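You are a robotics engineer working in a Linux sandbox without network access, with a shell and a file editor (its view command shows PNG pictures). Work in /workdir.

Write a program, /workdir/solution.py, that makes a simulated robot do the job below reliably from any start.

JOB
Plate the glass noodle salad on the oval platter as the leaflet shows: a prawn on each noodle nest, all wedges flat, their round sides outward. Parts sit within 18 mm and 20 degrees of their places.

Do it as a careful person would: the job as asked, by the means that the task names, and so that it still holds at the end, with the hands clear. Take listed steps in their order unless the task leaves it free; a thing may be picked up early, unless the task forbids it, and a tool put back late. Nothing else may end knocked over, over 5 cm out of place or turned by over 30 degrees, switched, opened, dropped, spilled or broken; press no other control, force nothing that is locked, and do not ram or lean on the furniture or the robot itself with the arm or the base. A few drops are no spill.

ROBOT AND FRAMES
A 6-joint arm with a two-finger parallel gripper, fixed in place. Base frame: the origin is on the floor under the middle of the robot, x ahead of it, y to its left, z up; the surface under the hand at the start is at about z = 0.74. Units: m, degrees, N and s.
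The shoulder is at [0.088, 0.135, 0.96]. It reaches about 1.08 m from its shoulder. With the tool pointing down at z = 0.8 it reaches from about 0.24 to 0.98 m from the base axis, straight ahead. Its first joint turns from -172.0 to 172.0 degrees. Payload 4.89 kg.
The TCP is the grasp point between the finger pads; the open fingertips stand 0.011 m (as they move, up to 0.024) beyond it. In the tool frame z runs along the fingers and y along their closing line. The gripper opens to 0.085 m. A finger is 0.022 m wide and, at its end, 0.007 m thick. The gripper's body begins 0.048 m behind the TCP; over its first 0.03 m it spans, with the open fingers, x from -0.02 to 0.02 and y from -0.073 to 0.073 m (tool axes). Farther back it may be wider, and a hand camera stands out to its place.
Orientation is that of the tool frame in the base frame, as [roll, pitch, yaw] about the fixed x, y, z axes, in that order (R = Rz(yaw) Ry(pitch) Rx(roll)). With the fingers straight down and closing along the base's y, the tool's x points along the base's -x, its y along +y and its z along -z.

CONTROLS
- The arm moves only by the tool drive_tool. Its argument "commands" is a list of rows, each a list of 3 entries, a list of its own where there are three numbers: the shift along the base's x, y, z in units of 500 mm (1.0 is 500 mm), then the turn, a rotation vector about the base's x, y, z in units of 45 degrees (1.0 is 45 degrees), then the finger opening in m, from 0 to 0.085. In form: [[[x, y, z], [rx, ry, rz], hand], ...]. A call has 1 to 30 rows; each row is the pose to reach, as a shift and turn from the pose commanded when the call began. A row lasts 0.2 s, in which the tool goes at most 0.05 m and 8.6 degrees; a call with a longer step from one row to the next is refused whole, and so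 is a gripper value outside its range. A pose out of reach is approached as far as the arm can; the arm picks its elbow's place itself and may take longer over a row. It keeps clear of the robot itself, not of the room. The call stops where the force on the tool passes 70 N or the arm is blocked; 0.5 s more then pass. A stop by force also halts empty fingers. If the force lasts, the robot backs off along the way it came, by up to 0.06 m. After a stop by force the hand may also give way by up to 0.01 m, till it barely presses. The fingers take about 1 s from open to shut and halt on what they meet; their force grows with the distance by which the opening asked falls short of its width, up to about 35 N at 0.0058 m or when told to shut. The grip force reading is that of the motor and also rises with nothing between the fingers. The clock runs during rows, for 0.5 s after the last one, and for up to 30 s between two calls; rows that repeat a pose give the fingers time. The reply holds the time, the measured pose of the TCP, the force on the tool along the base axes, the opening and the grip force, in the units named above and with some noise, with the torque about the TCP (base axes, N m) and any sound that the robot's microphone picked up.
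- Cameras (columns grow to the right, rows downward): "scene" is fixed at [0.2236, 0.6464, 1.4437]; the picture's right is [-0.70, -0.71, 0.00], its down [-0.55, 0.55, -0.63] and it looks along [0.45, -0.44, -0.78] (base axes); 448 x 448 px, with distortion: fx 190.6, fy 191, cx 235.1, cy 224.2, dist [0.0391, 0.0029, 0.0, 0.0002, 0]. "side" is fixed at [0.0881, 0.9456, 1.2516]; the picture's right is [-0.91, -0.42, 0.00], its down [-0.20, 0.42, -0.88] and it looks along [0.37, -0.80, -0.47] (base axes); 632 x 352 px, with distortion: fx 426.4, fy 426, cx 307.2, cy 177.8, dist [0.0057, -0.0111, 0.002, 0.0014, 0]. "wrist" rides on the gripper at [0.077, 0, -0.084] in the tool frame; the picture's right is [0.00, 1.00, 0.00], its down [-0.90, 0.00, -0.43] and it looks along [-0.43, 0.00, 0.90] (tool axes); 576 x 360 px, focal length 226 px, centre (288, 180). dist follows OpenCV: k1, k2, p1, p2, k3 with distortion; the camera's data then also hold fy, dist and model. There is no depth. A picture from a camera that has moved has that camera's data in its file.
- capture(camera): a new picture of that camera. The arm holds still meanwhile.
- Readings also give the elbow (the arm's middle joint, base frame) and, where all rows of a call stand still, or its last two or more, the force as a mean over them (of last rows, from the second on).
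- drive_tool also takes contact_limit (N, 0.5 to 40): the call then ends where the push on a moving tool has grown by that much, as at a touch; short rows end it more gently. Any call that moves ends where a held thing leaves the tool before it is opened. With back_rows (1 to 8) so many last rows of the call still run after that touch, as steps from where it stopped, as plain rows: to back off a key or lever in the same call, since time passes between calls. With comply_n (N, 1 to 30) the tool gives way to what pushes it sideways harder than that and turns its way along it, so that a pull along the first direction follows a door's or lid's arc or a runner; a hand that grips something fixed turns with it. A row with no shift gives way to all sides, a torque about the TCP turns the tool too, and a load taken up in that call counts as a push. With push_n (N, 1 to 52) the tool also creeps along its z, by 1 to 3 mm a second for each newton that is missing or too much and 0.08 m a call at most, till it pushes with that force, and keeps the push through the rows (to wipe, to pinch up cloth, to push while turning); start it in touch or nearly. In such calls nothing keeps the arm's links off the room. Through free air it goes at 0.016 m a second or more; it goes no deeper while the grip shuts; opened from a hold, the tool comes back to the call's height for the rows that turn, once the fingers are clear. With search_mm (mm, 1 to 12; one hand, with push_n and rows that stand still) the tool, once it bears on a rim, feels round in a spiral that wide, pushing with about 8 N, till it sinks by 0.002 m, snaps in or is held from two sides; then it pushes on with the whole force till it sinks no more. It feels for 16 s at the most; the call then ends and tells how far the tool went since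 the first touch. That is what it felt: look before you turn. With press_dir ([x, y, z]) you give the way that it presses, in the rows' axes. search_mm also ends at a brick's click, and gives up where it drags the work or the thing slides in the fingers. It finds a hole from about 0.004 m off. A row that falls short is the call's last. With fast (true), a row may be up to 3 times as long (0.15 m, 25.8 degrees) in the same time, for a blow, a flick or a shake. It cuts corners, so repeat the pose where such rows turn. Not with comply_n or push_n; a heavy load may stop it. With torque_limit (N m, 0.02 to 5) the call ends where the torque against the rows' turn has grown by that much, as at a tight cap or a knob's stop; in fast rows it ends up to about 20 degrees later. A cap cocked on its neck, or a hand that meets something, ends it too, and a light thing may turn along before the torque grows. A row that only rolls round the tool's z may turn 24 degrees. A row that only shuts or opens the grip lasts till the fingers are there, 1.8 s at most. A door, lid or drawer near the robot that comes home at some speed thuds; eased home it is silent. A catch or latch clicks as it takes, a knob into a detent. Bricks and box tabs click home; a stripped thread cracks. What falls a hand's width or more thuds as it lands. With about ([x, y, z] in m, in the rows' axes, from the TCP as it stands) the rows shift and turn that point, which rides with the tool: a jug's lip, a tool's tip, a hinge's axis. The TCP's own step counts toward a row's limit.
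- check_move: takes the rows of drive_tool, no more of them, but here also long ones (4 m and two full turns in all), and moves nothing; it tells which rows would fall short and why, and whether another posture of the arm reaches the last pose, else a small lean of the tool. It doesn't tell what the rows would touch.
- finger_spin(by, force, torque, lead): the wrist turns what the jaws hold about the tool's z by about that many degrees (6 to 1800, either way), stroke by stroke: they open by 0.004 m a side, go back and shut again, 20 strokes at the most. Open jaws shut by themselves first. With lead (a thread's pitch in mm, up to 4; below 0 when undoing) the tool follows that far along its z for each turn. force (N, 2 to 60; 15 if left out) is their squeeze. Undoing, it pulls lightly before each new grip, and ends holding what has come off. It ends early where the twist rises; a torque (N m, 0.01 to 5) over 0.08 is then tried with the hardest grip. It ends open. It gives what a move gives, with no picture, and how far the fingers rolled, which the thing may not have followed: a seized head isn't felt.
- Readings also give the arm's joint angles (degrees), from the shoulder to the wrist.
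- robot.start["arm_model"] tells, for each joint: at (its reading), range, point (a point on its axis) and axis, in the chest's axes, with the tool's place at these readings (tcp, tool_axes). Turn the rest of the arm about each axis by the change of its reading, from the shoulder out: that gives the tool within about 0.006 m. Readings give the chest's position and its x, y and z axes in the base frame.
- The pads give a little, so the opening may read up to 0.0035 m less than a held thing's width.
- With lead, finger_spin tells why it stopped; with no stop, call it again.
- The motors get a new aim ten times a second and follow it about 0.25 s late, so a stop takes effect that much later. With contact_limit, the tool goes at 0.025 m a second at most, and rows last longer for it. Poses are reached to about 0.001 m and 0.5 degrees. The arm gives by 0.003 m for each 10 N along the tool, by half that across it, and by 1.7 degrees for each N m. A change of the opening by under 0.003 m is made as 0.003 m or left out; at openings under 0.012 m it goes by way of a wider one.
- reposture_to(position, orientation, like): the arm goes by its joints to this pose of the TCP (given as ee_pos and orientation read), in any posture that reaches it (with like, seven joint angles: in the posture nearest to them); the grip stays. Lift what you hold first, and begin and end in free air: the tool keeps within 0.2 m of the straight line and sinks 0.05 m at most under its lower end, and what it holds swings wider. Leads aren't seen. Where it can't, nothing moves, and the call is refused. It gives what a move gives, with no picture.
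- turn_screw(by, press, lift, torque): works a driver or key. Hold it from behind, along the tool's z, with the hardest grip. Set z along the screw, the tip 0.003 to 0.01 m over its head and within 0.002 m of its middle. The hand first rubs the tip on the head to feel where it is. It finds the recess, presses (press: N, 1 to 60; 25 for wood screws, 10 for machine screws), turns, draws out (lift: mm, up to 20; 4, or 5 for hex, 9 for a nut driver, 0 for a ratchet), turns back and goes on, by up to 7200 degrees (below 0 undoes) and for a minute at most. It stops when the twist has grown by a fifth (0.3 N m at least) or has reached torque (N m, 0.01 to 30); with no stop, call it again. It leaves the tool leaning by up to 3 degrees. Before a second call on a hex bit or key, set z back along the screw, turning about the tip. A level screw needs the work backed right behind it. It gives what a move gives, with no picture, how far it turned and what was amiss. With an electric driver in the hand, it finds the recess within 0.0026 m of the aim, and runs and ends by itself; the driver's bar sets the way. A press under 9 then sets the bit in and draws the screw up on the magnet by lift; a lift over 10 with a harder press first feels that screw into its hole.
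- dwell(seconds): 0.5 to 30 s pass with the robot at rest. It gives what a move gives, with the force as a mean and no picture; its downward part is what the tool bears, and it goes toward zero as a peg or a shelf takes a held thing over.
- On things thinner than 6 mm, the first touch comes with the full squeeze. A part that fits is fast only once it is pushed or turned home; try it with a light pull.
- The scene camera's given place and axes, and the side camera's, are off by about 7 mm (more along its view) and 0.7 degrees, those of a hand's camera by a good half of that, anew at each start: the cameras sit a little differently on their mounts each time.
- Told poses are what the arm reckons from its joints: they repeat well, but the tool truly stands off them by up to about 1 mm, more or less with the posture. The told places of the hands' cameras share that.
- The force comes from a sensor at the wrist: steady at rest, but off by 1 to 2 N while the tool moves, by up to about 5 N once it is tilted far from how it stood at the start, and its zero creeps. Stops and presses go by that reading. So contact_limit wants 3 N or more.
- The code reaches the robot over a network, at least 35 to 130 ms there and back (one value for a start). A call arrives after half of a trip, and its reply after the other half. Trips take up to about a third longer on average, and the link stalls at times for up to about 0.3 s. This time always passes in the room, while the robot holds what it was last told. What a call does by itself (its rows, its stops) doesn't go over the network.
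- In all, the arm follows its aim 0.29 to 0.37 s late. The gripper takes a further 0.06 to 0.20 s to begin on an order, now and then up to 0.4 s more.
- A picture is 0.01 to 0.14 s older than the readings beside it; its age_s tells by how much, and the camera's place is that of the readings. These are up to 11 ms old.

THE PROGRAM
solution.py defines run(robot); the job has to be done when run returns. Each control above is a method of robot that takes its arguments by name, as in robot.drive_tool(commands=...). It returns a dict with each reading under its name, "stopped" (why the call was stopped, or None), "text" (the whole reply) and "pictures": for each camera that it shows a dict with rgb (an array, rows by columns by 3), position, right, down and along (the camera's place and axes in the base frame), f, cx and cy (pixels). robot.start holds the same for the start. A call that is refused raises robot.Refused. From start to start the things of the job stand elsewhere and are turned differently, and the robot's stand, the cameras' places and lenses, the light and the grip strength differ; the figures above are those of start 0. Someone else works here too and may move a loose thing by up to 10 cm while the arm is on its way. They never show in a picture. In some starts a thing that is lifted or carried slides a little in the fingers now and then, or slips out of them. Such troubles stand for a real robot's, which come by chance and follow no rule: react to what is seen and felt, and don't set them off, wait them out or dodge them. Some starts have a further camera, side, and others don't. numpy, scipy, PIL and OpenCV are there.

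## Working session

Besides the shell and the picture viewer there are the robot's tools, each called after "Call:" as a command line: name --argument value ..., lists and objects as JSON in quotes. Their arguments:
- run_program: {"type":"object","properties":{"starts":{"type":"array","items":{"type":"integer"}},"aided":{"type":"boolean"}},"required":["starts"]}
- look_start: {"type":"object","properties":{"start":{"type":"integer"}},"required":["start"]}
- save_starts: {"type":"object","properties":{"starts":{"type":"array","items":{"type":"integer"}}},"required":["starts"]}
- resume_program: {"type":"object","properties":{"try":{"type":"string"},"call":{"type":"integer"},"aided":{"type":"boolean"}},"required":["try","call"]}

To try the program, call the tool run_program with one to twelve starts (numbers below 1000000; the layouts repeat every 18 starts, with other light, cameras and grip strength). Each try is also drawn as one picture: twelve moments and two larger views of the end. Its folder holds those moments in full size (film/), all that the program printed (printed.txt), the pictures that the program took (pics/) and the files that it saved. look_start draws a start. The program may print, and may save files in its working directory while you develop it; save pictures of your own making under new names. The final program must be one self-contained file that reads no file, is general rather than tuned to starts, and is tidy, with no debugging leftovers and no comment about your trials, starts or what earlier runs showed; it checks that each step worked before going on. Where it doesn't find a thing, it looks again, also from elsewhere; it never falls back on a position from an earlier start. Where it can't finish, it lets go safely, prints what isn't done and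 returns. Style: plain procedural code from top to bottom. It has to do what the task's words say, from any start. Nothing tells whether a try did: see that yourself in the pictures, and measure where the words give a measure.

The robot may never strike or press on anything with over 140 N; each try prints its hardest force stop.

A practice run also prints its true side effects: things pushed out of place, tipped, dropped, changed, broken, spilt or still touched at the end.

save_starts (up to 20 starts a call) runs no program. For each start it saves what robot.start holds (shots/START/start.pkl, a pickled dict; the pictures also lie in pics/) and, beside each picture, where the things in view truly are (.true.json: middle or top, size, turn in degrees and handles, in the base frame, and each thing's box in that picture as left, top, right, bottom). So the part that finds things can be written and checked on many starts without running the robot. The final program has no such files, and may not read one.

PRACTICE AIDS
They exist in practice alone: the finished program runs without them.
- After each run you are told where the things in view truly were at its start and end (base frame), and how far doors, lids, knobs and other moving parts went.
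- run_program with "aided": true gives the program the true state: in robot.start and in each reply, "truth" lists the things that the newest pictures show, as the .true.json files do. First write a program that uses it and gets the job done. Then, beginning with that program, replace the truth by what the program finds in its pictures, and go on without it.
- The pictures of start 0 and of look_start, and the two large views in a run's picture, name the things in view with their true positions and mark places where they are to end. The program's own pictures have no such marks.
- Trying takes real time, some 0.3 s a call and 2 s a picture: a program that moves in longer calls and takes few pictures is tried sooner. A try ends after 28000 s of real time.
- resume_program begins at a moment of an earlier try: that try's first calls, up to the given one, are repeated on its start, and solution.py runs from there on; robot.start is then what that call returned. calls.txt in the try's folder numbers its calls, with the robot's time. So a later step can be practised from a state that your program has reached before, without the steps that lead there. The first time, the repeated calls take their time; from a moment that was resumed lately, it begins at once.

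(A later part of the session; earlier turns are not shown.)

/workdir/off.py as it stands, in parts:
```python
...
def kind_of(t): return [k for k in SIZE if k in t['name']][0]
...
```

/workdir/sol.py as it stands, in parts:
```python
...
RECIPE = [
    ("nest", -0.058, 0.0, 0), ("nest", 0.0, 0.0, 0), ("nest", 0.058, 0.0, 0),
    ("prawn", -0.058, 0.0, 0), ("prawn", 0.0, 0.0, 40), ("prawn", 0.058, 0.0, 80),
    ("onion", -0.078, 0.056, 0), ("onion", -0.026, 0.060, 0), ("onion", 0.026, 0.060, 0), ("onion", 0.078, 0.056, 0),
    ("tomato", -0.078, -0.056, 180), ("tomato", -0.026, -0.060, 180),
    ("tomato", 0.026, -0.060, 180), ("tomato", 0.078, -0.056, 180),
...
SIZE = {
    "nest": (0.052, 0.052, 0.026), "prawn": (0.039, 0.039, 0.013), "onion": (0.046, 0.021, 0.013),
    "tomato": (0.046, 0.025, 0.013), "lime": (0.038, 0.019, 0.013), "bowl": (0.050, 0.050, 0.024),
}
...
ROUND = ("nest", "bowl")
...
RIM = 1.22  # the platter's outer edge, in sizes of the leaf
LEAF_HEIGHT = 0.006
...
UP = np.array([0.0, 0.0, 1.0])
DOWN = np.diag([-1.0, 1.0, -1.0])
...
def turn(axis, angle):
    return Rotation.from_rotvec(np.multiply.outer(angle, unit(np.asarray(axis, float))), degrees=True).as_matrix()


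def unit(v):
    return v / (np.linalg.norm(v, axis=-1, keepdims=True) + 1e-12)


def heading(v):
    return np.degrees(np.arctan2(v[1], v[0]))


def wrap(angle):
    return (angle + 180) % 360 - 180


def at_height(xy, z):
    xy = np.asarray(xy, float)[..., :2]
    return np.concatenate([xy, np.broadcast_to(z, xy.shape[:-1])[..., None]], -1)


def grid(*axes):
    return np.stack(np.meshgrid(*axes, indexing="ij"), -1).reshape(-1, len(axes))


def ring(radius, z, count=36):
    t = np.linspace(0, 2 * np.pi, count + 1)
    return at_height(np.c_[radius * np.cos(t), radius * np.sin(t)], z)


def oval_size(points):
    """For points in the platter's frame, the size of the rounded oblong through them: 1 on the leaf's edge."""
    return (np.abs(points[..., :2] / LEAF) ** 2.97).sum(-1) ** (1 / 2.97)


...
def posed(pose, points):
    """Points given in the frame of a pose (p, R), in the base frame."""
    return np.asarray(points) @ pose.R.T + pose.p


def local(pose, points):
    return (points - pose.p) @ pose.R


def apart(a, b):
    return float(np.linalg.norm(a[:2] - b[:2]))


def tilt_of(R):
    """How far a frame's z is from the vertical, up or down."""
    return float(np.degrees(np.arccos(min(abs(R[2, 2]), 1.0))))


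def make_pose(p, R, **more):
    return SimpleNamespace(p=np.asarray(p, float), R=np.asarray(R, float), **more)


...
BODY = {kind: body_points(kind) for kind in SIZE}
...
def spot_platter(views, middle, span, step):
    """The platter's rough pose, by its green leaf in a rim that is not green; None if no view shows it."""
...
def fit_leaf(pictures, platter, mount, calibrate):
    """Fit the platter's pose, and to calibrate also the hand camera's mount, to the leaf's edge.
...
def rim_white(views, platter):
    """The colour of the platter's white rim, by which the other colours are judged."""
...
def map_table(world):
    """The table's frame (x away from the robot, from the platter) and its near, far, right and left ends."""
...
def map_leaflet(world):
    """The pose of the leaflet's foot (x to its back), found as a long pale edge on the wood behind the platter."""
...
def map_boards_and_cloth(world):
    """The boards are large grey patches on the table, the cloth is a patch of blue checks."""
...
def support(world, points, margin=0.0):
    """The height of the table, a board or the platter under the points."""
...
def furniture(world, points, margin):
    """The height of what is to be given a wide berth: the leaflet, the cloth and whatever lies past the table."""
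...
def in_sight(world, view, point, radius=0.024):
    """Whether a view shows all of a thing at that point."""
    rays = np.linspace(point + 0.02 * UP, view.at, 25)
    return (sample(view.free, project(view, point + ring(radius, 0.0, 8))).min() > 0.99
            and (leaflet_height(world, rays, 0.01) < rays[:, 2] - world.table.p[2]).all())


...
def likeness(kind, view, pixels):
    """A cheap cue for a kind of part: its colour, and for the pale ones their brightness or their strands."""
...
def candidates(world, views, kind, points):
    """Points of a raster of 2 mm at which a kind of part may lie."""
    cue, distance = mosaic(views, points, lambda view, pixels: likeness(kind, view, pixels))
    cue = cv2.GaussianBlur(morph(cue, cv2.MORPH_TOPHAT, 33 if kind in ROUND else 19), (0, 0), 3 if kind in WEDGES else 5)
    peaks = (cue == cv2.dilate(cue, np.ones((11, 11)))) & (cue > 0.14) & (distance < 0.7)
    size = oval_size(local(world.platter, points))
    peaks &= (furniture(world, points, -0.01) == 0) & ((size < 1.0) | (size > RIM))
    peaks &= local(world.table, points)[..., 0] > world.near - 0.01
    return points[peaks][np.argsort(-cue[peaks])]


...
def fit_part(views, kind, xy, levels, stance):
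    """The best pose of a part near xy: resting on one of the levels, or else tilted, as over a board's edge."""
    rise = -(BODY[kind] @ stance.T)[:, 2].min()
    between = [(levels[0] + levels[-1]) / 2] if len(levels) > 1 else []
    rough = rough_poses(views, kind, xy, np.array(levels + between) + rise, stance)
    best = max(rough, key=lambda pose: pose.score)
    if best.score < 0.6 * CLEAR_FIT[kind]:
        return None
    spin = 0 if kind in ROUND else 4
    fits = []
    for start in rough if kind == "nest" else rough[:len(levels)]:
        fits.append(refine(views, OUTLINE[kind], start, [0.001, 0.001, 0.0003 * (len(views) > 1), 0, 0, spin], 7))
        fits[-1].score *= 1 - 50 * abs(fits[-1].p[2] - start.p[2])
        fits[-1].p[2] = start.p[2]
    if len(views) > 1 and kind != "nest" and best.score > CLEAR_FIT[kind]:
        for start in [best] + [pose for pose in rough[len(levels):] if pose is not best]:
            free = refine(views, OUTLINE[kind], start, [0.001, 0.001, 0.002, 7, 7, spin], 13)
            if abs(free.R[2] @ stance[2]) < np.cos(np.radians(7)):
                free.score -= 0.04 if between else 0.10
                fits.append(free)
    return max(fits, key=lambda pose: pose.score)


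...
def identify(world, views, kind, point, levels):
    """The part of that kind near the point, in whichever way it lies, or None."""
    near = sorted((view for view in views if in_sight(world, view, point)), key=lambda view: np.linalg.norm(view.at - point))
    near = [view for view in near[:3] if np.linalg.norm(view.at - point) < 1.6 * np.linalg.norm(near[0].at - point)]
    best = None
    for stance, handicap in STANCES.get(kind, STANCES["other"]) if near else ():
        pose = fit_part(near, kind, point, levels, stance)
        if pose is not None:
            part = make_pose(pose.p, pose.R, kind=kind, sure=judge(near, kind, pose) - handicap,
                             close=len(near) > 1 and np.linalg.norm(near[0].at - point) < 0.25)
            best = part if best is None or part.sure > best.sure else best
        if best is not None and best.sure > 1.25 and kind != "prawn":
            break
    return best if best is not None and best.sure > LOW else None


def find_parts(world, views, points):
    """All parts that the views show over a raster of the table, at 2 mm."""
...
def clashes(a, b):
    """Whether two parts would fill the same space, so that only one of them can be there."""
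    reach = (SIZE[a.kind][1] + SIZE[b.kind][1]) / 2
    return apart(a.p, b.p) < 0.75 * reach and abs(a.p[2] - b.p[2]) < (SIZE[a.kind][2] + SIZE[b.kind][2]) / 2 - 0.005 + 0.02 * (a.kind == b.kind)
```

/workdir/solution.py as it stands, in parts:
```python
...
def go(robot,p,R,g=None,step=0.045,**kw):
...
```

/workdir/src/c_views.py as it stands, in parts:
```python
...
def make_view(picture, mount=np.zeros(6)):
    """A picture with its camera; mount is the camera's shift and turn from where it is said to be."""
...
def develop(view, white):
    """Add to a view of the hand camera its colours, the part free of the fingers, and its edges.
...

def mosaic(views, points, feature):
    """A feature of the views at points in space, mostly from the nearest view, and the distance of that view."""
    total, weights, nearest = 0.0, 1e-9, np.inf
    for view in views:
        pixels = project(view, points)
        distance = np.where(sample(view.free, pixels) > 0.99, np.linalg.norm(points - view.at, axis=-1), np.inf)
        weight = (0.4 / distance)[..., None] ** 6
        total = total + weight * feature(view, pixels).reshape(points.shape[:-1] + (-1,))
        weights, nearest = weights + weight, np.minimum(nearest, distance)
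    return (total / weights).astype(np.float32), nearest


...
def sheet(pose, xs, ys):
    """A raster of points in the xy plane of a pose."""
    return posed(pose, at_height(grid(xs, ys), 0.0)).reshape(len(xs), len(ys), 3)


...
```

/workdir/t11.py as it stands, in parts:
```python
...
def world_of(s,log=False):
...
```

```bash
cd /workdir && python - <<'EOF'
s=open('src/c_views.py').read()
s=s.replace("def mosaic(views, points, feature):","def mosaic(views, points, feature, power=6):").replace("[..., None] ** 6","[..., None] ** power")
open('src/c_views.py','w').write(s)
s=open('src/e_parts.py').read()
s=s.replace("likeness(kind, view, pixels))\n    cue","likeness(kind, view, pixels), 2)\n    cue")
s=s.replace('''            if abs(free.R[2] @ stance[2]) < np.cos(np.radians(7)):
                free.score -= 0.04 if between else 0.10
''','''            tilt = tilt_of(free.R @ stance.T)
            if 7 < tilt < 45:
                free.score -= (0.03 if between else 0.10) + 0.01 * max(tilt - 27, 0)
''')
s=s.replace("part = make_pose(pose.p, pose.R, kind=kind, sure","part = make_pose(pose.p, pose.R, kind=kind, stance=stance, sure")
open('src/e_parts.py','w').write(s)
s=open('src/a_head.py').read()
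s=s.replace('''("prawn", -0.058, 0.0, 0), ("prawn", 0.0, 0.0, 40), ("prawn", 0.058, 0.0, 80),''','''("prawn", 0.058, 0.0, 80), ("prawn", 0.0, 0.0, 40), ("prawn", -0.058, 0.0, 0),''')
s=s.replace('''def make_pose(''','''def angle_between(a, b):
    return float(np.degrees(Rotation.from_matrix(a @ b.T).magnitude()))


def shifted(pose, shift):
    return make_pose(pose.p + shift, pose.R)


def make_pose(''')
open('src/a_head.py','w').write(s)
EOF
cat > src/f_arm.py <<'EOF'
# ---------------------------------------------------------------- the arm and the hand

OPEN = 0.085
CRUISE = 0.056  # fingers and what they hold travel this far over the table, above the plated parts
HIGH = 0.33  # and this far above the leaflet
COMPASS = ring(1.0, 0.0, 24)[:-1]
BALL = np.r_[COMPASS[::3], unit(COMPASS[::3] - UP), -UP[None]]


def tip_of(gap):
    """How far the fingertips stand beyond the TCP."""
    return np.interp(gap, [0.0, 0.025, 0.04, 0.055, 0.07, 0.085], [0.0241, 0.0237, 0.0227, 0.0201, 0.016, 0.0109])


def hand_points(gap):
    """Points on the fingers, the gripper's body and its camera, in the tool frame."""
    def jaws(xs, profile):
        return [[x, side * (gap / 2 + out), tip_of(gap) - back] for x in xs for out, back in profile for side in (-1, 1)]

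    tips = jaws(np.linspace(-0.011, 0.011, 7), [(0, 0), (0.0035, 0), (0.0075, 0), (0.011, 0.002), (0.014, 0.004)])
    knuckles = jaws([-0.019, 0, 0.019], [(0.018, 0.039), (0.033, 0.045), (0.043, 0.07), (0.053, 0.095)])
    return np.r_[tips, knuckles, ring(0.02, -0.048, 4), ring(0.04, -0.085, 8), ring(0.045, -0.14, 8),
                 grid([-0.06, 0.07, 0.105], [-0.018, 0.018], [-0.12, -0.072])]


def wrist_of(world, pose):
    """The wrist's place from the shoulder, and the first joint's angle."""
    wrist = pose.p - 0.242 * pose.R[:, 2] - world.shoulder
    return wrist, heading(wrist) - np.degrees(np.arcsin(0.134 / max(np.hypot(*wrist[:2]), 0.134)))


def arm_points(world, pose):
    """Points on the wrist and the forearm, or None where the arm does not reach the pose."""
    wrist, swing = wrist_of(world, pose)
    side, along = turn(UP, swing)[:, 1], pose.R[:, 2]
    bend = wrist + 0.1 * unit(np.cross(side, along))
    forearm_end = bend - 0.134 * side
    span = np.linalg.norm(forearm_end)
    roll = np.degrees(np.arctan2(side @ pose.R[:, 0], side @ pose.R[:, 1]))
    if not (0.128 < span < 0.808 and abs(roll) < 166 and np.hypot(*wrist[:2]) > 0.14):
        return None
    lift = np.degrees(np.arccos((0.425 ** 2 + span ** 2 - 0.392 ** 2) / (2 * 0.425 * span)))
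    elbow = turn(side, -lift) @ unit(forearm_end) * 0.425
    middles = np.r_[[wrist + 0.06 * along, wrist, bend, bend - 0.067 * side], np.linspace(forearm_end, elbow, 6)]
    return (world.shoulder + middles[:, None] + 0.06 * BALL).reshape(-1, 3)


def parts_height(parts, points, margin):
    height = np.zeros(len(points))
    for part in parts:
        near = np.flatnonzero(np.abs(points[:, :2] - part.p[:2]).max(1) < 0.035 + margin)
        if len(near):
            body = posed(part, BODY[part.kind])
            over = near[(points[near] @ COMPASS.T < (body @ COMPASS.T).max(0) + margin).all(1)]
            height[over] = np.maximum(height[over], body[:, 2].max())
    return height


def headroom(world, pose, points, parts, margin=0.0015):
    """How far points on the tool stay above everything; negative where they don't, or the pose is out of reach."""
    arm = arm_points(world, pose)
    if arm is None or (arm[:, 2] < np.maximum(furniture(world, arm, 0.02), world.table.p[2] + 0.04)).any():
        return -1.0
    points = posed(pose, points)
    floors = [support(world, points, margin), furniture(world, points, 0.012), parts_height(parts, points, margin)]
    return float((points[:, 2] - np.max(floors, axis=0)).min())


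def tool_pose(world):
    return make_pose(world.state["ee_pos"], Rotation.from_euler("xyz", world.state["orientation"], degrees=True).as_matrix())


def yaw_and_lean(world, pose):
    """The tool's turn about the vertical, counted so that the last joint stays in its range, and its lean."""
    _, _, z, w = Rotation.from_matrix(pose.R @ DOWN).as_quat()
    swing = wrist_of(world, pose)[1]
    yaw = swing + wrap(np.degrees(2 * np.arctan2(z, w)) - swing)
    return yaw, Rotation.from_matrix(turn(UP, -yaw) @ pose.R @ DOWN).as_rotvec()


def line(world, start, goal, step=0.04, twist=7.0):
    """Poses from start to goal, at most that many metres and degrees apart."""
    (yaw0, lean0), (yaw1, lean1) = yaw_and_lean(world, start), yaw_and_lean(world, goal)
    angle = abs(yaw1 - yaw0) + np.degrees(np.linalg.norm(lean1 - lean0))
    count = int(max(np.linalg.norm(goal.p - start.p) / step, angle / twist)) + 1
    return [make_pose(start.p + s * (goal.p - start.p),
                      turn(UP, yaw0 + s * (yaw1 - yaw0)) @ Rotation.from_rotvec(lean0 + s * (lean1 - lean0)).as_matrix() @ DOWN)
            for s in np.arange(1, count + 1) / count]


def through(world, corners, step=0.04, twist=7.0):
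    return [pose for a, b in zip(corners, corners[1:]) for pose in line(world, a, b, step, twist)]


def route(world, start, goal, points, parts):
    """The corners of the shortest free way between two poses in the air, or None."""
    low, high = max(start.p[2], goal.p[2]), world.table.p[2] + HIGH
    ways = [[]]
    for z in (low, max(low, high)):
        raised = [make_pose(at_height(pose.p, z), pose.R) for pose in (start, goal)]
        spots = at_height(posed(world.table, grid([-0.1, 0.0, 0.1], np.arange(-0.45, 0.5, 0.15), [0])), z)
        ways += [raised] + [[make_pose(spot, R)] for spot in spots for R in (start.R, goal.R)]
        ways += [[make_pose(spot, start.R), make_pose(spot, goal.R)] for spot in spots]
        ways += [[raised[0], make_pose(spot, start.R), make_pose(spot, goal.R), raised[1]] for spot in spots[7:14]]
    ways = [[start] + way + [goal] for way in ways]
    ways.sort(key=lambda way: sum(np.linalg.norm(b.p - a.p) + 0.001 for a, b in zip(way, way[1:])))
    need = min(0.006, max(headroom(world, start, points, parts, 0.005), 0.0))
    for way in ways:
        if all(headroom(world, pose, points, parts, 0.005) >= need for pose in through(world, way, 0.025, 10)):
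            return way
    return None


def rows_to(world, poses):
    here = tool_pose(world)
    return [[((pose.p - here.p) / 0.5).tolist(),
             (Rotation.from_matrix(pose.R @ here.R.T).as_rotvec(degrees=True) / 45).tolist(), float(world.gap)]
            for pose in poses]


def drive(world, poses, **options):
    """Go through poses, one to a row; tells whether the last was reached."""
    for first in range(0, len(poses), 24):
        some = poses[first:first + 24]
        world.state = world.robot.drive_tool(commands=rows_to(world, some), **options)
        here = tool_pose(world)
        if world.state["stopped"] or np.linalg.norm(here.p - some[-1].p) > 0.006 or angle_between(here.R, some[-1].R) > 3:
            trace("short", world.state["stopped"], world.state["text"][:300])
            return False
    return True


def move(world, goal, step=0.04, **options):
    return drive(world, line(world, tool_pose(world), goal, step), **options)


def travel(world, goal, load=np.zeros((0, 3)), step=0.04, twist=7.0):
    """Go to a pose in the air by a free way; load holds points on what is carried, in the tool frame."""
    way = route(world, tool_pose(world), goal, np.r_[hand_points(world.gap), load], world.parts)
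    return way is not None and drive(world, through(world, way, step, twist))


def set_fingers(world, *gaps):
    world.gap = gaps[-1]
    world.state = world.robot.drive_tool(commands=[[[0, 0, 0], [0, 0, 0], float(gap)] for gap in gaps])


def feel_to(world, goal):
    """Go to a pose slowly, ending at the first light touch; gives how far short of it the tool stopped."""
    way = goal.p - tool_pose(world).p
    near = shifted(goal, -unit(way) * min(0.016, np.linalg.norm(way)))
    drive(world, line(world, tool_pose(world), near, 0.005) + line(world, near, goal, 0.002), contact_limit=4)
    return float((goal.p - tool_pose(world).p) @ unit(way))


def snap(world):
    return world.robot.capture(camera="wrist")["pictures"]["wrist"]


def look(world):
    return develop(make_view(snap(world), world.mount), world.white)


EOF
cat > src/g_survey.py <<'EOF'
# ---------------------------------------------------------------- looking round

def camera_over(point, z, yaw):
    """The upright tool pose at height z whose camera is over the point."""
    R = turn(UP, yaw) @ DOWN
    return make_pose(at_height(point - 0.077 * R[:, 0], z), R)


def find_platter(world):
    """Bring the hand over the platter and give its rough pose, or None."""
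    start = world.robot.start
    level = at_height([0.3, 0.15], 0.74 + LEAF_HEIGHT)
    z = level[2] + HIGH
    guess = spot_platter([make_view(picture) for picture in start["pictures"].values()], level, 0.8, 0.02)
    here = tool_pose(world)
    move(world, make_pose(at_height(here.p, z), here.R))
    hunches = [] if guess is None else [guess.p]
    for spot in hunches + [turn(UP, azimuth) @ [0.55, 0, level[2]] for azimuth in (25, 50, 0)]:
        move(world, camera_over(spot - 0.05 * unit(at_height(spot, 0.0)), z, heading(spot)))
        views = [make_view(snap(world))]
        rough = spot_platter(views, spot, 0.4, 0.02)
        if rough is not None:
            return spot_platter(views, rough.p, 0.04, 0.005)
    return None


def calibrate(world, platter):
    """Measure the platter, the hand camera's mount and the rim's white by pictures all round and a touch on the leaf."""
    pictures = []
    for height, yaws in ((HIGH, (0, 80, 140)), (0.15, (140, 50, -40, -140)), (HIGH, (-140, -80))):
        for yaw in heading(platter.p) - 12 + np.array(yaws):
            move(world, camera_over(platter.p - 0.04 * turn(UP, yaw)[:, 0], platter.p[2] + height, yaw))
            pictures.append(snap(world))
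    platter, mount, _ = fit_leaf(pictures, platter, np.zeros(6), True)
    set_fingers(world, 0.0)
    on_leaf = make_pose(platter.p + tip_of(0.0) * UP, turn(UP, heading(platter.p)) @ DOWN)
    move(world, shifted(on_leaf, 0.1 * UP))
    move(world, shifted(on_leaf, 0.025 * UP))
    drive(world, line(world, tool_pose(world), shifted(on_leaf, -0.02 * UP), 0.002), contact_limit=4)
    trace("touch", world.state["ee_pos"], world.state["force"], world.state["stopped"])
    if world.state["stopped"]:
        platter.p[2] = world.state["ee_pos"][2] - tip_of(0.0)
    move(world, shifted(on_leaf, 0.15 * UP))
    set_fingers(world, OPEN)
    world.platter, world.mount, agreeing = fit_leaf(pictures, platter, mount, True)
    views = [make_view(picture, world.mount) for picture in pictures]
    world.white = rim_white(views, world.platter)
    world.views = [develop(view, world.white) for view in views]
    trace("calibrated", world.platter.p, heading(world.platter.R[:, 0]), world.mount * 1e3, agreeing)
    return agreeing > 200


def sweep(world):
    """Pictures of the whole table from above."""
    views = []
    for row, x in enumerate((world.near + 0.07, 0.0, 0.16)):
        for y in (0.35, 0.0, -0.35)[::(-1) ** row]:
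            spot = posed(world.table, [x, y, 0.0])
            yaws = heading(world.table.R[:, 0]) + np.array([0, 15, -15])
            poses = [camera_over(spot * [pull, pull, 1], spot[2] + HIGH, yaw) for pull in (1, 0.92, 0.84) for yaw in yaws]
            pose = next((pose for pose in poses if headroom(world, pose, hand_points(OPEN), []) > 0.01), None)
            if pose is not None and travel(world, pose):
                views.append(look(world))
    return views


def whole_table(world):
    return sheet(world.table, np.arange(world.near - 0.02, world.far, 0.002), np.arange(world.right, world.left, 0.002))


def take_stock(world, views):
    """Replace what is known of the parts off the platter by the surest that the views show."""
    found = find_parts(world, views, whole_table(world))
    world.parts = [part for part in world.parts if on_platter(world, part)]
    world.hints = []
    for part in found:
        if not any(clashes(part, other) for other in world.parts):
            wanted = sum(step[0] == part.kind for step in RECIPE) - sum(other.kind == part.kind for other in world.parts)
            (world.parts if wanted > 0 else world.hints).append(part)
    trace_parts("stock", world.parts)


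def survey(world):
    """Find the platter, map the table and find the parts; tells whether that worked."""
    platter = find_platter(world)
    if platter is None or not calibrate(world, platter):
        return False
    map_table(world)
    map_leaflet(world)
    world.views += sweep(world)
    map_table(world)
    map_leaflet(world)
    map_boards_and_cloth(world)
    if world.platter.R[:, 1] @ world.table.R[:, 0] < 0:
        world.platter.R = turn(UP, 180) @ world.platter.R
    take_stock(world, world.views)
    return True


def on_platter(world, part):
    return oval_size(local(world.platter, part.p)) < 1.05


def viewpoints(world, point, standoff, liked):
    """Pairs of tool poses from which the point is seen straight down and from the side, the handiest first."""
    options = []
    for yaw, pitch, extra in grid(np.arange(0, 360, 20), [0, 15, -15, 30, -30], [0.0, 0.05, 0.16]):
        R = turn(UP, heading(-liked[:, 0]) + yaw) @ turn([0, 1, 0], pitch) @ DOWN
        options.append((abs(wrap(yaw)) / 60 + abs(pitch) / 10 + 60 * extra, R, standoff + extra))
    for _, R, distance in sorted(options, key=lambda option: option[0]):
        pair = [make_pose(point - R @ offset, R) for offset in ([0.04 + 0.3 * distance, 0, distance + 0.01], [0, 0, distance])]
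        pair = [aloft(world, pose, hand_points(OPEN)) for pose in pair]
        if all(headroom(world, pose, hand_points(OPEN), world.parts, 0.005) > 0.008 for pose in pair):
            yield pair


def aloft(world, pose, points):
    """The pose, raised as far as the points on the tool need to be at travelling height."""
    return shifted(pose, max(world.table.p[2] + CRUISE - posed(pose, points)[:, 2].min(), 0.0) * UP)


def inspect(world, point, standoff=0.065, liked=None):
    """Look at a point from two places and bring what is known of the parts round it up to date."""
    if world.gap != OPEN:
        set_fingers(world, OPEN)
    pairs = viewpoints(world, point, standoff, tool_pose(world).R if liked is None else liked)
    for pair, _ in zip(pairs, range(6)):
        views = [look(world) for pose in pair if travel(world, pose)]
        if len(views) == 2:
            break
    else:
        return False
    radius = 0.02 + 0.8 * standoff
    steps = np.arange(-radius - 0.03, radius + 0.03, 0.002)
    found = find_parts(world, views, sheet(make_pose(point, np.eye(3)), steps, steps))
    trace_look(world, point, views, found)

    def in_view(part, rule):
        return apart(part.p, point) < radius and rule(in_sight(world, view, part.p) for view in views)

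    def covered(part):
        return part.kind == "nest" and any(other.kind == "prawn" and apart(other.p, part.p) < 0.015
                                           for other in found + world.parts)

    kept = [part for part in world.parts if covered(part) or not in_view(part, all)]
    for part in found:
        rivals = [other for other in kept if clashes(part, other)]
        if part.sure > 1 and in_view(part, any) and (not rivals or in_view(part, all) and not covered(part)):
            kept = [other for other in kept if not clashes(part, other)] + [part]
    world.parts = kept
    return True


def follow_platter(world):
    """Check in a new picture that the platter is where it was, and follow it if it is not."""
    old = world.platter
    picture = snap(world)
    new, _, agreeing = fit_leaf([picture], old, world.mount, False)
    trace("platter", (new.p - old.p) * 1e3, angle_between(new.R, old.R), agreeing)
    if agreeing < 25:
        rough = spot_platter([make_view(picture, world.mount)], old.p, 0.13, 0.007)
        if rough is None:
            return False
        rough.R = rough.R if rough.R[:, 0] @ old.R[:, 0] > 0 else turn(UP, 180) @ rough.R
        new, _, agreeing = fit_leaf([picture], rough, world.mount, False)
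    if agreeing >= 25 and (apart(new.p, old.p) > 0.004 or angle_between(new.R, old.R) > 2.5):
        for part in [part for part in world.parts if on_platter(world, part)]:
            part.p, part.R = posed(new, local(old, part.p)), new.R @ old.R.T @ part.R
        world.platter = new
    return agreeing >= 25


EOF
cat > src/h_grasp.py <<'EOF'
# ---------------------------------------------------------------- planning a move

# By kind: the heights over a part's underside at which the pads bear on it, and those to which the tips may go.
BEARING = {"nest": (0.010, 0.018), "prawn": (0.004, 0.010), "bowl": (0.012, 0.024)}
TIP_HEIGHTS = {"nest": (0.005, 0.008, 0.0115), "prawn": (0.002, 0.004), "bowl": (0.007, 0.0115)}
WEDGE_TIP_HEIGHTS = (0.0025, 0.005, 0.008, 0.0107)
# The grip force to be reached, and the most by which the fingers close from one try to the next.
SQUEEZE = {"nest": (2.5, 0.001), "prawn": (2.0, 0.001), "onion": (2.5, 0.001), "lime": (2.5, 0.001),
           "tomato": (0.9, 0.0004), "bowl": (6.0, 0.001)}


def resting(part):
    """A part's frame with z up as it lies, and its body in that frame."""
    return make_pose(part.p, part.R @ part.stance.T), BODY[part.kind] @ part.stance.T


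def is_standing(part):
    return tilt_of(part.stance) > 45


def closing_ways(part):
    """Directions in which the fingers may close on a part, in its resting frame, each with its cost."""
    if part.kind in ROUND:
        return [(angle, 0.0) for angle in range(0, 360, 15)]
    if part.kind == "prawn":
        return [(angle, abs(np.sin(np.radians(angle))) * 1.5) for angle in range(0, 360, 15)]
    return [(0, 0.0), (180, 0.0)] + ([] if is_standing(part) else [(90, 5.0), (-90, 5.0)])


def grasps(world, part):
    """Ways to hold a part, as tool poses in its resting frame, the best first."""
    frame, body = resting(part)
    bottom, top = body[:, 2].min(), body[:, 2].max()
    low, high = BEARING.get(part.kind, (0.0, top - bottom))
    tip_heights = TIP_HEIGHTS.get(part.kind, WEDGE_TIP_HEIGHTS)
    if is_standing(part):
        low, tip_heights = high - 0.011, (high - 0.011, high - 0.008)
    now = yaw_and_lean(world, tool_pose(world))[0]
    options = []
    for angle, way_cost in closing_ways(part):
        spin = turn(UP, angle)
        spots = body @ spin
        sides = [spots[sign * spots[:, 1] > (sign * spots[:, 1]).max() - 0.0003].mean(0) for sign in (-1, 1)]
        width, middle = np.ptp(spots[:, 1]), np.mean(sides, axis=0)
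        bearings = np.array([[[side[0], 0.0, bottom + z] for z in np.linspace(low, high, 27)] for side in sides])
        twist = abs(yaw_and_lean(world, make_pose(frame.p, frame.R @ spin @ DOWN))[0] - now)
        for pitch, height, offset in grid([0, 12, -12, 24, -24, 35, -35], tip_heights, np.arange(-0.012, 0.0121, 0.004)):
            R = turn([0, 1, 0], pitch) @ DOWN
            tip = np.array([middle[0] + offset, middle[1], bottom + height + 0.011 * abs(R[2, 0])])
            on_pad = (bearings - tip) @ R
            overlap = ((np.abs(on_pad[..., 0]) < 0.0085) & (on_pad[..., 2] < 0)).mean(1).min() * (high - low)
            if overlap > 0.0019:
                cost = way_cost + abs(pitch) / 8 + 150 * abs(offset) + 0.012 / overlap + 40 * height + twist / 200
                options.append(make_pose(spin @ (tip - tip_of(width) * R[:, 2]), spin @ R, width=width, cost=cost))
    return sorted(options, key=lambda grasp: grasp.cost)


def tool_at(frame, grasp):
    return make_pose(posed(frame, grasp.p), frame.R @ grasp.R)


def away_from(pose):
    """The way up along which the pads slide past what is between them."""
    return unit(UP - pose.R[2, 1] * pose.R[:, 1])


def access(world, pose, width, load, parts, gaps):
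    """The widest of the gaps with which the fingers get to the pose and away again, and the room left; or None."""
    room = headroom(world, pose, hand_points(width), parts)
    if room < 0.0004 or headroom(world, aloft(world, pose, np.r_[hand_points(width), load]), load, parts) < 0.004:
        return None
    for gap in gaps:
        if all(headroom(world, shifted(pose, back * away_from(pose)), hand_points(gap), parts) > 0.0004
               for back in (0.0, 0.01, 0.04)):
            return gap, room
    return None


def plan_move(world, part, goals):
    """The best way to bring a part's resting frame to one of the goals, or None."""
    frame, body = resting(part)
    others = [other for other in world.parts if other is not part]
    goals = [goal for goal in goals if has_room(world, posed(goal, body), others)]
    best = None
    for grasp in grasps(world, part) if goals else ():
        if best is not None and grasp.cost > best.cost:
            break
        pick, load = tool_at(frame, grasp), local(grasp, body)
        if any(apart(pick.p, old.p) < 0.005 and angle_between(pick.R, old.R) < 10 for old in world.failed):
            continue
        reach_in = access(world, pick, grasp.width, load, others, grasp.width + np.array([0.013, 0.009, 0.006]))
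        if reach_in is None:
            continue
        cost = grasp.cost + 200 * (grasp.width + 0.013 - reach_in[0]) + (reach_in[1] < 0.0015)
        for goal in sorted(goals, key=lambda goal: goal.cost + angle_between(goal.R, frame.R) / 360):
            if best is not None and cost + goal.cost >= best.cost:
                break
            let_go = access(world, tool_at(goal, grasp), grasp.width, load, others, grasp.width + np.array([0.008, 0.005]))
            if let_go is not None:
                best = SimpleNamespace(cost=cost + goal.cost, grasp=grasp, pick=pick, goal=goal, load=load,
                                       entry_gap=reach_in[0], exit_gap=let_go[0], snug=reach_in[1] < 0.0015)
    return best


def has_room(world, body, parts):
    """Whether a body can be set there without landing on anything but its support."""
    return (body[:, 2].min() > parts_height(parts, body, 0.0005).max() - 0.002
            and not furniture(world, body, 0.012).any())


def place_of(world, step):
    """The pose that a step of the recipe asks for; a prawn goes on the very middle of its nest."""
    kind, x, y, yaw = step
    p = posed(world.platter, [x, y, SIZE[kind][2] / 2 + (kind == "prawn") * SIZE["nest"][2]])
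    for part in world.parts:
        if kind == "prawn" and part.kind == "nest" and apart(part.p, p) < 0.012:
            p = at_height(part.p, p[2])
    return make_pose(p, world.platter.R @ turn(UP, yaw))


def final_goals(world, part, step):
    """Poses for a part's resting frame at its place: any turn for a round part, and a little aside if need be."""
    if is_standing(part):
        return []
    place = place_of(world, step)
    yaws = range(0, 360, 15) if part.kind in ROUND else [0]
    outward = unit(at_height(place.p - world.platter.p, 0.0))
    shifts = [(0.0, 0 * UP)] + [(1.5, 0.003 * turn(UP, angle) @ outward) for angle in range(0, 360, 90)]
    return [make_pose(place.p + shift + 0.0005 * UP, place.R @ turn(UP, yaw), cost=cost)
            for cost, shift in shifts for yaw in yaws]


def staging_goals(world, part):
    """Poses on free flat spots in easy reach, from which a part can be gripped anew; a standing one is tipped over."""
    _, body = resting(part)
    spots = posed(world.table, grid(np.arange(world.near + 0.07, 0.15, 0.02), np.arange(-0.45, 0.45, 0.02), [0.0]))
    around = np.r_[ring(0.0, 0.0, 1), ring(0.025, 0.0, 12), ring(0.05, 0.0, 16)]
    others = [other for other in world.parts if other is not part]
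    free = []
    for spot in sorted(spots, key=lambda spot: apart(spot, part.p)):
        points = spot + around
        levels = support(world, points)
        if (0.42 < np.hypot(*spot[:2]) < 0.78 and np.ptp(levels) < 1e-4 and oval_size(local(world.platter, spot)) > RIM
                and not parts_height(others, points, 0.015).any() and not furniture(world, points, 0.08).any()
                and all(apart(spot, other) > 0.07 for other in free)):
            free.append(at_height(spot, levels[0]))
        if len(free) == 3:
            break
    goals = []
    for spot in free:
        for yaw, roll, lift in grid(range(0, 360, 30), *(([55, -55], [0.004, 0.008]) if is_standing(part) else ([0], [0.0005]))):
            R = turn(UP, yaw) @ turn([1, 0, 0], roll)
            goals.append(make_pose(spot + (lift - (body @ R.T)[:, 2].min()) * UP, R, cost=apart(spot, part.p) + 200 * lift))
    return goals


EOF
cat > src/i_main.py <<'EOF'
# ---------------------------------------------------------------- moving a part

def grip_force(world):
    """The grip force, as a mean of several readings."""
    forces = [world.state["grip_force"]]
    for _ in range(2):
        world.state = world.robot.dwell(seconds=0.5)
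        forces.append(world.state["grip_force"])
    trace("grip", round(world.gap, 4), world.state["finger_gap"], forces)
    return float(np.mean(forces))


def grip(world, kind, width):
    """Close on a part by small steps until it is held just firmly enough; tells whether it is."""
    wanted, step = SQUEEZE[kind]
    gap = width - (0.0002 if kind == "tomato" else 0.0)
    while gap > width - (0.003 if kind == "tomato" else 0.006):
        if world.gap < gap + 0.0032:
            set_fingers(world, gap + 0.0036)
        set_fingers(world, gap)
        force = grip_force(world)
        if force >= wanted:
            return True
        gap -= np.clip((1.3 * wanted - force) / 3000, 0.0002, step)
    return False


def withdraw(world, gap):
    """Open the fingers and draw them up to travelling height."""
    if world.gap < gap:
        set_fingers(world, gap)
    here = tool_pose(world)
    clear = shifted(here, 0.025 * away_from(here))
    drive(world, through(world, [here, clear, aloft(world, clear, hand_points(gap))], 0.012))


def pick_up(world, part, plan):
    """Grip a part and lift it to travelling height; tells whether it came along."""
    set_fingers(world, plan.entry_gap)
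    entry = shifted(plan.pick, 0.025 * away_from(plan.pick))
    if not travel(world, aloft(world, entry, hand_points(plan.entry_gap))):
        return False
    feel_to(world, entry)
    short = feel_to(world, shifted(plan.pick, -0.0015 * plan.snug * UP))
    if world.state["stopped"] and short < 0.004:
        move(world, shifted(tool_pose(world), 0.0008 * UP))
    trace("down", short, world.state["stopped"], (tool_pose(world).p - plan.pick.p) * 1e3, world.state["force"])
    if short >= 0.004 or not grip(world, part.kind, plan.grasp.width):
        withdraw(world, plan.entry_gap)
        return False
    world.parts = [other for other in world.parts if other is not part]
    plan.rise = tool_pose(world).p[2] - plan.pick.p[2]
    return move(world, aloft(world, tool_pose(world), np.r_[hand_points(world.gap), plan.load]), 0.012)


def carry(world, part, plan):
    """Take the held part over its goal; tells whether it got there."""
    over = aloft(world, tool_at(plan.goal, plan.grasp), np.r_[hand_points(world.gap), plan.load])
    return travel(world, over, plan.load, *((0.015, 4.0) if part.kind == "bowl" else (0.03, 7.0)))


def put_down(world, plan):
    feel_to(world, shifted(tool_at(plan.goal, plan.grasp), plan.rise * UP))
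    trace("placed", world.state["stopped"], world.state["force"], world.state["grip_force"])
    withdraw(world, plan.exit_gap)


def give_up_hold(world, plan):
    """Set down right here whatever may still be between the fingers."""
    if world.gap < plan.grasp.width and world.state["grip_force"] > 0.7:
        here = tool_pose(world)
        points = posed(here, np.r_[hand_points(world.gap), plan.load])
        floor = np.maximum(support(world, points), parts_height(world.parts, points, 0.0))
        feel_to(world, shifted(here, -(points[:, 2] - floor).min() * UP))
        withdraw(world, plan.exit_gap)


def choose_plan(world, part, step):
    """A move straight to the part's place if there is one, else to a spot where it can be gripped better."""
    return (step and plan_move(world, part, final_goals(world, part, step))) or plan_move(world, part, staging_goals(world, part))


def transfer(world, part, step):
    """Look at a part from near by, move it toward its place, and look at where it has ended."""
    plan = choose_plan(world, part, step)
    inspect(world, part.p, liked=plan and plan.pick.R)
    seen = [other for other in world.parts if other.kind == part.kind and apart(other.p, part.p) < 0.015]
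    if not seen:
        print(f"The {part.kind} is no longer where it was.")
        inspect(world, part.p, 0.2)
        return
    part = seen[0]
    plan = choose_plan(world, part, step)
    trace_plan(part, plan)
    if plan is None:
        world.stuck.append(part)
        return
    if not pick_up(world, part, plan):
        print(f"The {part.kind} did not come up.")
        world.failed.append(plan.pick)
        give_up_hold(world, plan)
        inspect(world, part.p)
        return
    arrived = carry(world, part, plan)
    if arrived and on_platter(world, plan.goal):
        before = world.platter
        follow_platter(world)
        if world.platter is not before:
            plan.goal = make_pose(posed(world.platter, local(before, plan.goal.p)), world.platter.R @ before.R.T @ plan.goal.R)
            arrived = carry(world, part, plan)
    if arrived:
        put_down(world, plan)
        inspect(world, plan.goal.p)
    else:
        print(f"The {part.kind} did not get to its place.")
        give_up_hold(world, plan)
        inspect(world, at_height(tool_pose(world).p, part.p[2]), 0.2)


# ---------------------------------------------------------------- the job

def fits(world, part, step, slack=1.0):
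    """Whether a part lies as a step of the recipe asks."""
    place = place_of(world, step)
    turned = 0 if part.kind in ROUND else abs(wrap(heading(part.R[:, 0]) - heading(place.R[:, 0])))
    return (part.kind == step[0] and apart(part.p, place.p) < 0.007 * slack and abs(part.p[2] - place.p[2]) < 0.006
            and turned < 10 * slack and tilt_of(part.R) < 10 * slack)


def is_done(world, step):
    return any(fits(world, part, step, 1.0 if world.tries[step] < 3 else 1.7) for part in world.parts)


def spare_parts(world, step):
    """The parts that are free for a step, the nearest first."""
    spare = [part for part in world.parts if part.kind == step[0]
             and not any(other != step and fits(world, part, other, 1.7) for other in RECIPE)]
    place = place_of(world, step)
    return sorted(spare, key=lambda part: apart(part.p, place.p) + sum(apart(part.p, old.p) < 0.01 for old in world.stuck))


def search(world, step):
    """Look for a missing part: over the whole table, at doubtful sightings, and then from lower down."""
    print(f"Looking for another {step[0]}.")
    set_fingers(world, OPEN)
    take_stock(world, sweep(world))
    hints = [(part.p, 0.065) for part in world.hints if part.kind == step[0]][:4]
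    spots = posed(world.table, grid(np.arange(world.near + 0.08, 0.45, 0.14), np.arange(-0.5, 0.6, 0.2), [0.015]))
    for point, standoff in hints + [(spot, 0.15) for spot in spots if np.hypot(*spot[:2]) < 1.05]:
        if spare_parts(world, step):
            return
        inspect(world, point, standoff, turn(UP, heading(point)) @ DOWN)


def plate(world):
    """Work through the recipe, each time at the first step that is not done."""
    while True:
        step = next((step for step in RECIPE if not is_done(world, step) and world.tries[step] < 9), None)
        if step is None:
            return
        world.tries[step] += 1
        if not spare_parts(world, step):
            search(world, step)
        spare = spare_parts(world, step)
        trace("step", step, world.tries[step], world.state["time"])
        if spare:
            transfer(world, spare[0], step)
        else:
            world.tries[step] += 4


def run(robot):
    world = SimpleNamespace(
        robot=robot, state=robot.start, gap=OPEN, shoulder=np.array(robot.start["chest position"]) + [0.06, 0, 0],
        leaflet=None, cloth=None, boards=[], parts=[], hints=[], failed=[], stuck=[], tries=dict.fromkeys(RECIPE, 0))
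    trace_start(world)
    if not survey(world):
        print("Not done: the platter was not found.")
        return
    trace_world(world)
    for _ in range(3):
        plate(world)
        for x, y in grid([-0.09, 0.0, 0.09], [-0.035, 0.035]):
            inspect(world, posed(world.platter, [x, y, 0.015]), 0.08, turn(UP, heading(world.platter.p)) @ DOWN)
        if all(is_done(world, step) for step in RECIPE):
            break
    travel(world, camera_over(world.platter.p * [0.8, 0.8, 1], world.table.p[2] + HIGH, heading(world.platter.p)))
    trace_end(world)
    for step in RECIPE:
        if not is_done(world, step):
            print(f"Not done: the {step[0]} at ({step[1]}, {step[2]}) on the platter.")
EOF
cat > src/z_trace.py <<'EOF'


import pickle, time
LOG = SimpleNamespace(looks=[], t0=time.time())
def fmt(a):
    if isinstance(a, (np.ndarray, list)) and len(a) and not isinstance(a[0], str): return str(np.round(np.asarray(a, float), 4).tolist())
    return str(round(float(a), 4)) if isinstance(a, (float, np.floating)) else str(a)
def trace(*a): print('.', *map(fmt, a))
def show(q):
    t = ''
    T = [t for t in LOG.world.state.get('truth') or [] if q.kind in t['name'] and apart(np.array(t['centre']), q.p) < .02]
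    if T: t = f" err{np.round((q.p - T[0]['centre']) * 1e3).astype(int).tolist()},{wrap(heading(q.R[:, 0]) - T[0]['yaw']) * (q.kind not in ROUND):.0f},t{T[0]['tilt']}"
    return f"{q.kind}{np.round(q.p * 1e3).astype(int).tolist()} y{heading(q.R[:, 0]):.0f} t{tilt_of(q.R):.0f}{'F' if q.R[2, 2] < -.5 else ''} s{q.sure:.2f}{t}"
def trace_parts(name, parts): print('.', name, ' | '.join(map(show, parts)))
def trace_look(world, point, views, found):
    LOG.looks.append((point, [v.picture for v in views], world.state.get('truth'), world.platter))
    trace_parts(f'look{len(LOG.looks) - 1}', sorted(found, key=lambda q: apart(q.p, point))[:7])
def trace_plan(part, plan):
    if plan is None: return print('. no plan')
    print(f". plan {part.kind} cost {plan.cost:.1f} width {plan.grasp.width:.4f} entry {plan.entry_gap:.4f} snug {plan.snug} lean {tilt_of(plan.pick.R):.0f} rel {fmt(plan.grasp.p)} goal {fmt(plan.goal.p)} {'' if on_platter(LOG.world, plan.goal) else 'STAGE'}")
def trace_start(world): LOG.world = world
def trace_world(world):
    LOG.survey = dict({k: v for k, v in vars(world).items() if k not in ('robot', 'views')}, pictures=[v.picture for v in world.views])
    LOG.survey = pickle.loads(pickle.dumps(LOG.survey))
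    print('. table', fmt([heading(world.table.R[:, 0]), world.near, world.far, world.right, world.left]), 'boards', [fmt(b.half * 2) for b in world.boards], 'leaflet', world.leaflet and fmt(world.leaflet.p))
def trace_end(world):
    for step in RECIPE:
        pl = place_of(world, step)
        for q in world.parts:
            if q.kind == step[0] and apart(q.p, pl.p) < .025: print('. end', step, np.round(local(world.platter, q.p)[:2] * 1e3, 1), round(wrap(heading(q.R[:, 0]) - heading(pl.R[:, 0]))) * (q.kind not in ROUND), round(tilt_of(q.R)), round(q.sure, 2), world.tries[step])
    print('. time', world.state['time'], 'real', round(time.time() - LOG.t0))
_run = run
def run(robot):
    try: _run(robot)
    finally: pickle.dump(dict(survey=getattr(LOG, 'survey', None), looks=LOG.looks), open('log.pkl', 'wb'))
EOF
cat > build.sh <<'EOF'
#!/bin/sh
cd /workdir; cat src/*.py > sol.py; cp sol.py solution.py
EOF
./build.sh
cat > t14.py <<'EOF'
from t11 import *
for s in map(int,sys.argv[1:]):
    D,w,C=world_of(s); w.state=D['start']; w.shoulder=np.array([.06,0,.96]); w.failed=[]; w.gap=OPEN
    if w.platter.R[:,1]@w.table.R[:,0]<0: w.platter.R=turn(UP,180)@w.platter.R
    w.parts=[make_pose(t['centre'],turn(UP,t['yaw']),kind=kind_of(t),stance=np.eye(3),tilt=t['tilt']) for t in D['truth'][1:]]
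    out=[];t0=time.time()
    for step in RECIPE:
        c=[p for p in w.parts if p.kind==step[0] and not on_platter(w,p)]
        if not c: continue
        p=c[0]; pl=plan_move(w,p,final_goals(w,p,step)); tag=''
        if pl is None: pl=plan_move(w,p,staging_goals(w,p)); tag='STAGE'
        if pl is None: out.append(f'NONE {p.kind} {p.p} t{p.tilt}')
        else:
            pts=np.r_[hand_points(pl.grasp.width),pl.load]
            r=route(w,aloft(w,pl.pick,pts),aloft(w,tool_at(pl.goal,pl.grasp),pts),pts,[q for q in w.parts if q is not p])
            vp=next(viewpoints(w,p.p,.065,pl.pick.R),None)
            if pl.cost>4.5 or tag or r is None or len(r)>2 or vp is None: out.append(f'{tag}{p.kind}{p.p[:2]} t{p.tilt} c{pl.cost:.1f} w{pl.grasp.width:.3f} lean{tilt_of(pl.pick.R):.0f} snug{int(pl.snug)} r{r and len(r)} {"NOVIEW" if vp is None else ""}')
        q=place_of(w,step); p.p,p.R=q.p,q.R
    print(s,round(time.time()-t0),' | '.join(out),flush=True)
EOF
export OMP_NUM_THREADS=1 OPENBLAS_NUM_THREADS=1; (timeout 560 python t14.py 0 1 2 3 4 5 6 7 8 > o1.txt 2>&1 & timeout 560 python t14.py 9 10 11 12 13 14 15 16 17 > o2.txt 2>&1; wait); cat o1.txt o2.txt | cut -c1-400
```

```text
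0 2 STAGEonion[0.317 0.492] t0 c12.2 w0.046 lean12 snug1 r2 
1 2 
2 2 
3 2 
4 1 
5 2 
6 2 
7 2 
8 2 onion[0.452 0.47 ] t0 c6.9 w0.021 lean24 snug0 r2 
9 3 STAGEtomato[0.305 0.637] t0 c6.6 w0.046 lean0 snug0 r2 
10 2 onion[0.106 0.992] t0 c5.6 w0.021 lean24 snug0 r2  | tomato[0.017 0.957] t0 c7.0 w0.025 lean35 snug0 r2 
11 2 onion[0.41  0.928] t0 c7.7 w0.021 lean35 snug0 r3 
12 4 STAGEonion[-0.001  0.518] t0 c7.3 w0.046 lean0 snug0 r2  | NONE tomato [0.366 0.841 0.746] t0
13 2 
14 2 
15 2 
16 2 
17 3 onion[0.179 0.856] t21 c15.9 w0.046 lean35 snug0 r2 
```

Call:
run_program --starts '[3]' --aided true

```text
start 3: the program ran to its end; ended at 1666 s after 1060 calls; force stops 0; side effects: none; picture: runs/008_start3/film.png
truly, at the start (base frame, m): oval platter middle [0.46, 0.026, 0.751], turned -16.0 degrees; glass noodle nest middle [0.39, -0.18, 0.763], turned -90.0 degrees; prawn middle [0.353, -0.27, 0.757], turned 124.0 degrees; glass noodle nest middle [0.507, -0.195, 0.763], turned 69.0 degrees; prawn middle [0.485, -0.26, 0.757], turned -90.0 degrees; glass noodle nest middle [0.613, -0.202, 0.763], turned -138.0 degrees; prawn middle [0.387, -0.415, 0.747], turned -130.0 degrees; tomato wedge middle [0.598, 0.248, 0.746], turned -163.0 degrees; onion wedge middle [0.349, 0.442, 0.756], turned -55.0 degrees; tomato wedge middle [0.452, 0.33, 0.756], turned -107.0 degrees; onion wedge middle [0.468, 0.388, 0.756], turned -169.0 degrees; tomato wedge middle [0.528, 0.33, 0.756], turned -73.0 degrees; onion wedge middle [0.534, 0.403, 0.756], turned 14.0 degrees; tomato wedge middle [0.604, 0.442, 0.756], turned 109.0 degrees; onion wedge middle [0.435, 0.235, 0.746], turned 75.0 degrees; lime wedge middle [0.473, -0.329, 0.756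], turned -119.0 degrees
truly, at the end (base frame, m): oval platter middle [0.46, 0.026, 0.751], turned -16.0 degrees; glass noodle nest middle [0.405, 0.042, 0.759], turned -90.0 degrees; prawn middle [0.458, 0.028, 0.779], turned 19.0 degrees; glass noodle nest middle [0.46, 0.027, 0.759], turned 68.0 degrees; prawn middle [0.513, 0.014, 0.779], turned 58.0 degrees; glass noodle nest middle [0.516, 0.012, 0.759], turned -138.0 degrees; prawn middle [0.404, 0.043, 0.779], turned -22.0 degrees; tomato wedge middle [0.37, -0.006, 0.752], turned 164.0 degrees; onion wedge middle [0.55, 0.06, 0.752], turned -15.0 degrees; tomato wedge middle [0.418, -0.024, 0.752], turned 165.0 degrees; onion wedge middle [0.45, 0.092, 0.752], turned -15.0 degrees; tomato wedge middle [0.469, -0.038, 0.752], turned 165.0 degrees; onion wedge middle [0.502, 0.078, 0.752], turned -16.0 degrees; tomato wedge middle [0.521, -0.048, 0.752], turned 164.0 degrees; onion wedge middle [0.398, 0.102, 0.752], turned -15.0 degrees; lime wedge middle [0.578, 0.016, 0.752], turned -105.0 degrees
.12 err[0, 1, -1],-4,t0 | nest[404, 41, 759] y0 t0 s1.15 err[-1, -1, 0],0,t0 | prawn[513, 16, 778] y64 t0 s1.06 err[0, 2, -1],6,t0 | prawn[403, 44, 778] y-17 t0 s0.97 err[-1, 1, -1],5,t0 | tomato[521, -47, 752] y165 t0 s1.58 err[0, 1, 0],1,t0
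. look71 prawn[458, 28, 778] y29 t0 s1.05 err[0, 0, -1],10,t0 | onion[500, 79, 752] y-15 t0 s1.32 err[-2, 1, 0],1,t0 | onion[450, 93, 753] y-15 t12 s1.67 err[0, 1, 1],0,t0 | prawn[513, 15, 778] y65 t0 s1.19 err[0, 1, -1],7,t0 | prawn[404, 43, 778] y-15 t0 s1.18 err[0, 0, -1],7,t0 | onion[549, 62, 752] y-14 t0 s1.24 err[-1, 2, 0],1,t0 | tomato[469, -36, 752] y165 t0 s1.13 err[0, 2, 0],0,t0
. look72 lime[522, -28, 755] y-16 t90 s0.80 | tomato[520, -48, 757] y164 t8 s1.66 err[-1, 0, 5],0,t0 | lime[567, -24, 752] y-105 t0 s1.10 | lime[495, -57, 752] y115 t0 s0.73 | prawn[512, 16, 778] y50 t0 s1.14 err[-1, 2, -1],-8,t0 | lime[578, 16, 752] y-105 t0 s1.39 err[0, 0, 0],-0,t0 | onion[549, 61, 752] y-14 t0 s1.60 err[-1, 1, 0],1,t0
. look73 onion[551, 62, 752] y-16 t12 s1.50 err[1, 2, 0],-1,t0 | lime[578, 17, 752] y-105 t0 s1.42 err[0, 1, 0],0,t0 | prawn[513, 15, 778] y62 t0 s1.18 err[0, 1, -1],4,t0 | onion[507, 33, 756] y175 t90 s0.71 | lime[568, -24, 752] y-105 t0 s1.34 | onion[501, 79, 752] y-15 t0 s1.60 err[-1, 1, 0],1,t0 | tomato[521, -47, 752] y165 t0 s1.64 err[0, 1, 0],1,t0
. end ('nest', -0.058, 0.0, 0) [-57.1   0.2] 0 0 1.73 1
. end ('nest', 0.0, 0.0, 0) [-0.3  0.5] 0 0 1.36 2
. end ('nest', 0.058, 0.0, 0) [57.1  1.2] 0 0 1.46 1
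. end ('prawn', 0.058, 0.0, 80) [54.2  3.6] -14 0 1.14 3
. end ('prawn', 0.0, 0.0, 40) [-0.9  0.9] 5 0 1.05 3
. end ('prawn', -0.058, 0.0, 0) [-57.1   0.9] -2 0 1.12 2
. end ('onion', -0.078, 0.056, 0) [-79.7  57.9] 0 12 1.52 1
. end ('onion', -0.026, 0.06, 0) [-26.8  61.3] 1 12 1.67 2
. end ('onion', 0.026, 0.06, 0) [26.1 60.9] 0 0 1.32 3
. end ('onion', 0.078, 0.056, 0) [78.8 58.2] 0 12 1.5 2
. end ('tomato', -0.078, -0.056, 180) [-78.6 -55.4] 0 0 1.33 1
. end ('tomato', -0.026, -0.06, 180) [-25.9 -59.7] 1 0 1.18 1
. end ('tomato', 0.026, -0.06, 180) [ 25.4 -58.6] 1 0 1.23 2
. end ('tomato', 0.078, -0.056, 180) [ 78.3 -55.8] 0 8 1.66 1
. end ('lime', 0.118, 0.022, -90) [117.7  22.1] 1 0 1.42 1
. end ('lime', 0.118, -0.022, -90) [117.6 -20.8] 0 0 1.1 1
. end ('bowl', -0.115, 0.0, 0) [-116.2    1.9] 0 0 1.34 1
. time 1665.8 real 1654
Not done: the onion at (-0.078, 0.056) on the platter.
Not done: the onion at (-0.026, 0.06) on the platter.
Not done: the onion at (0.078, 0.056) on the platter.
```

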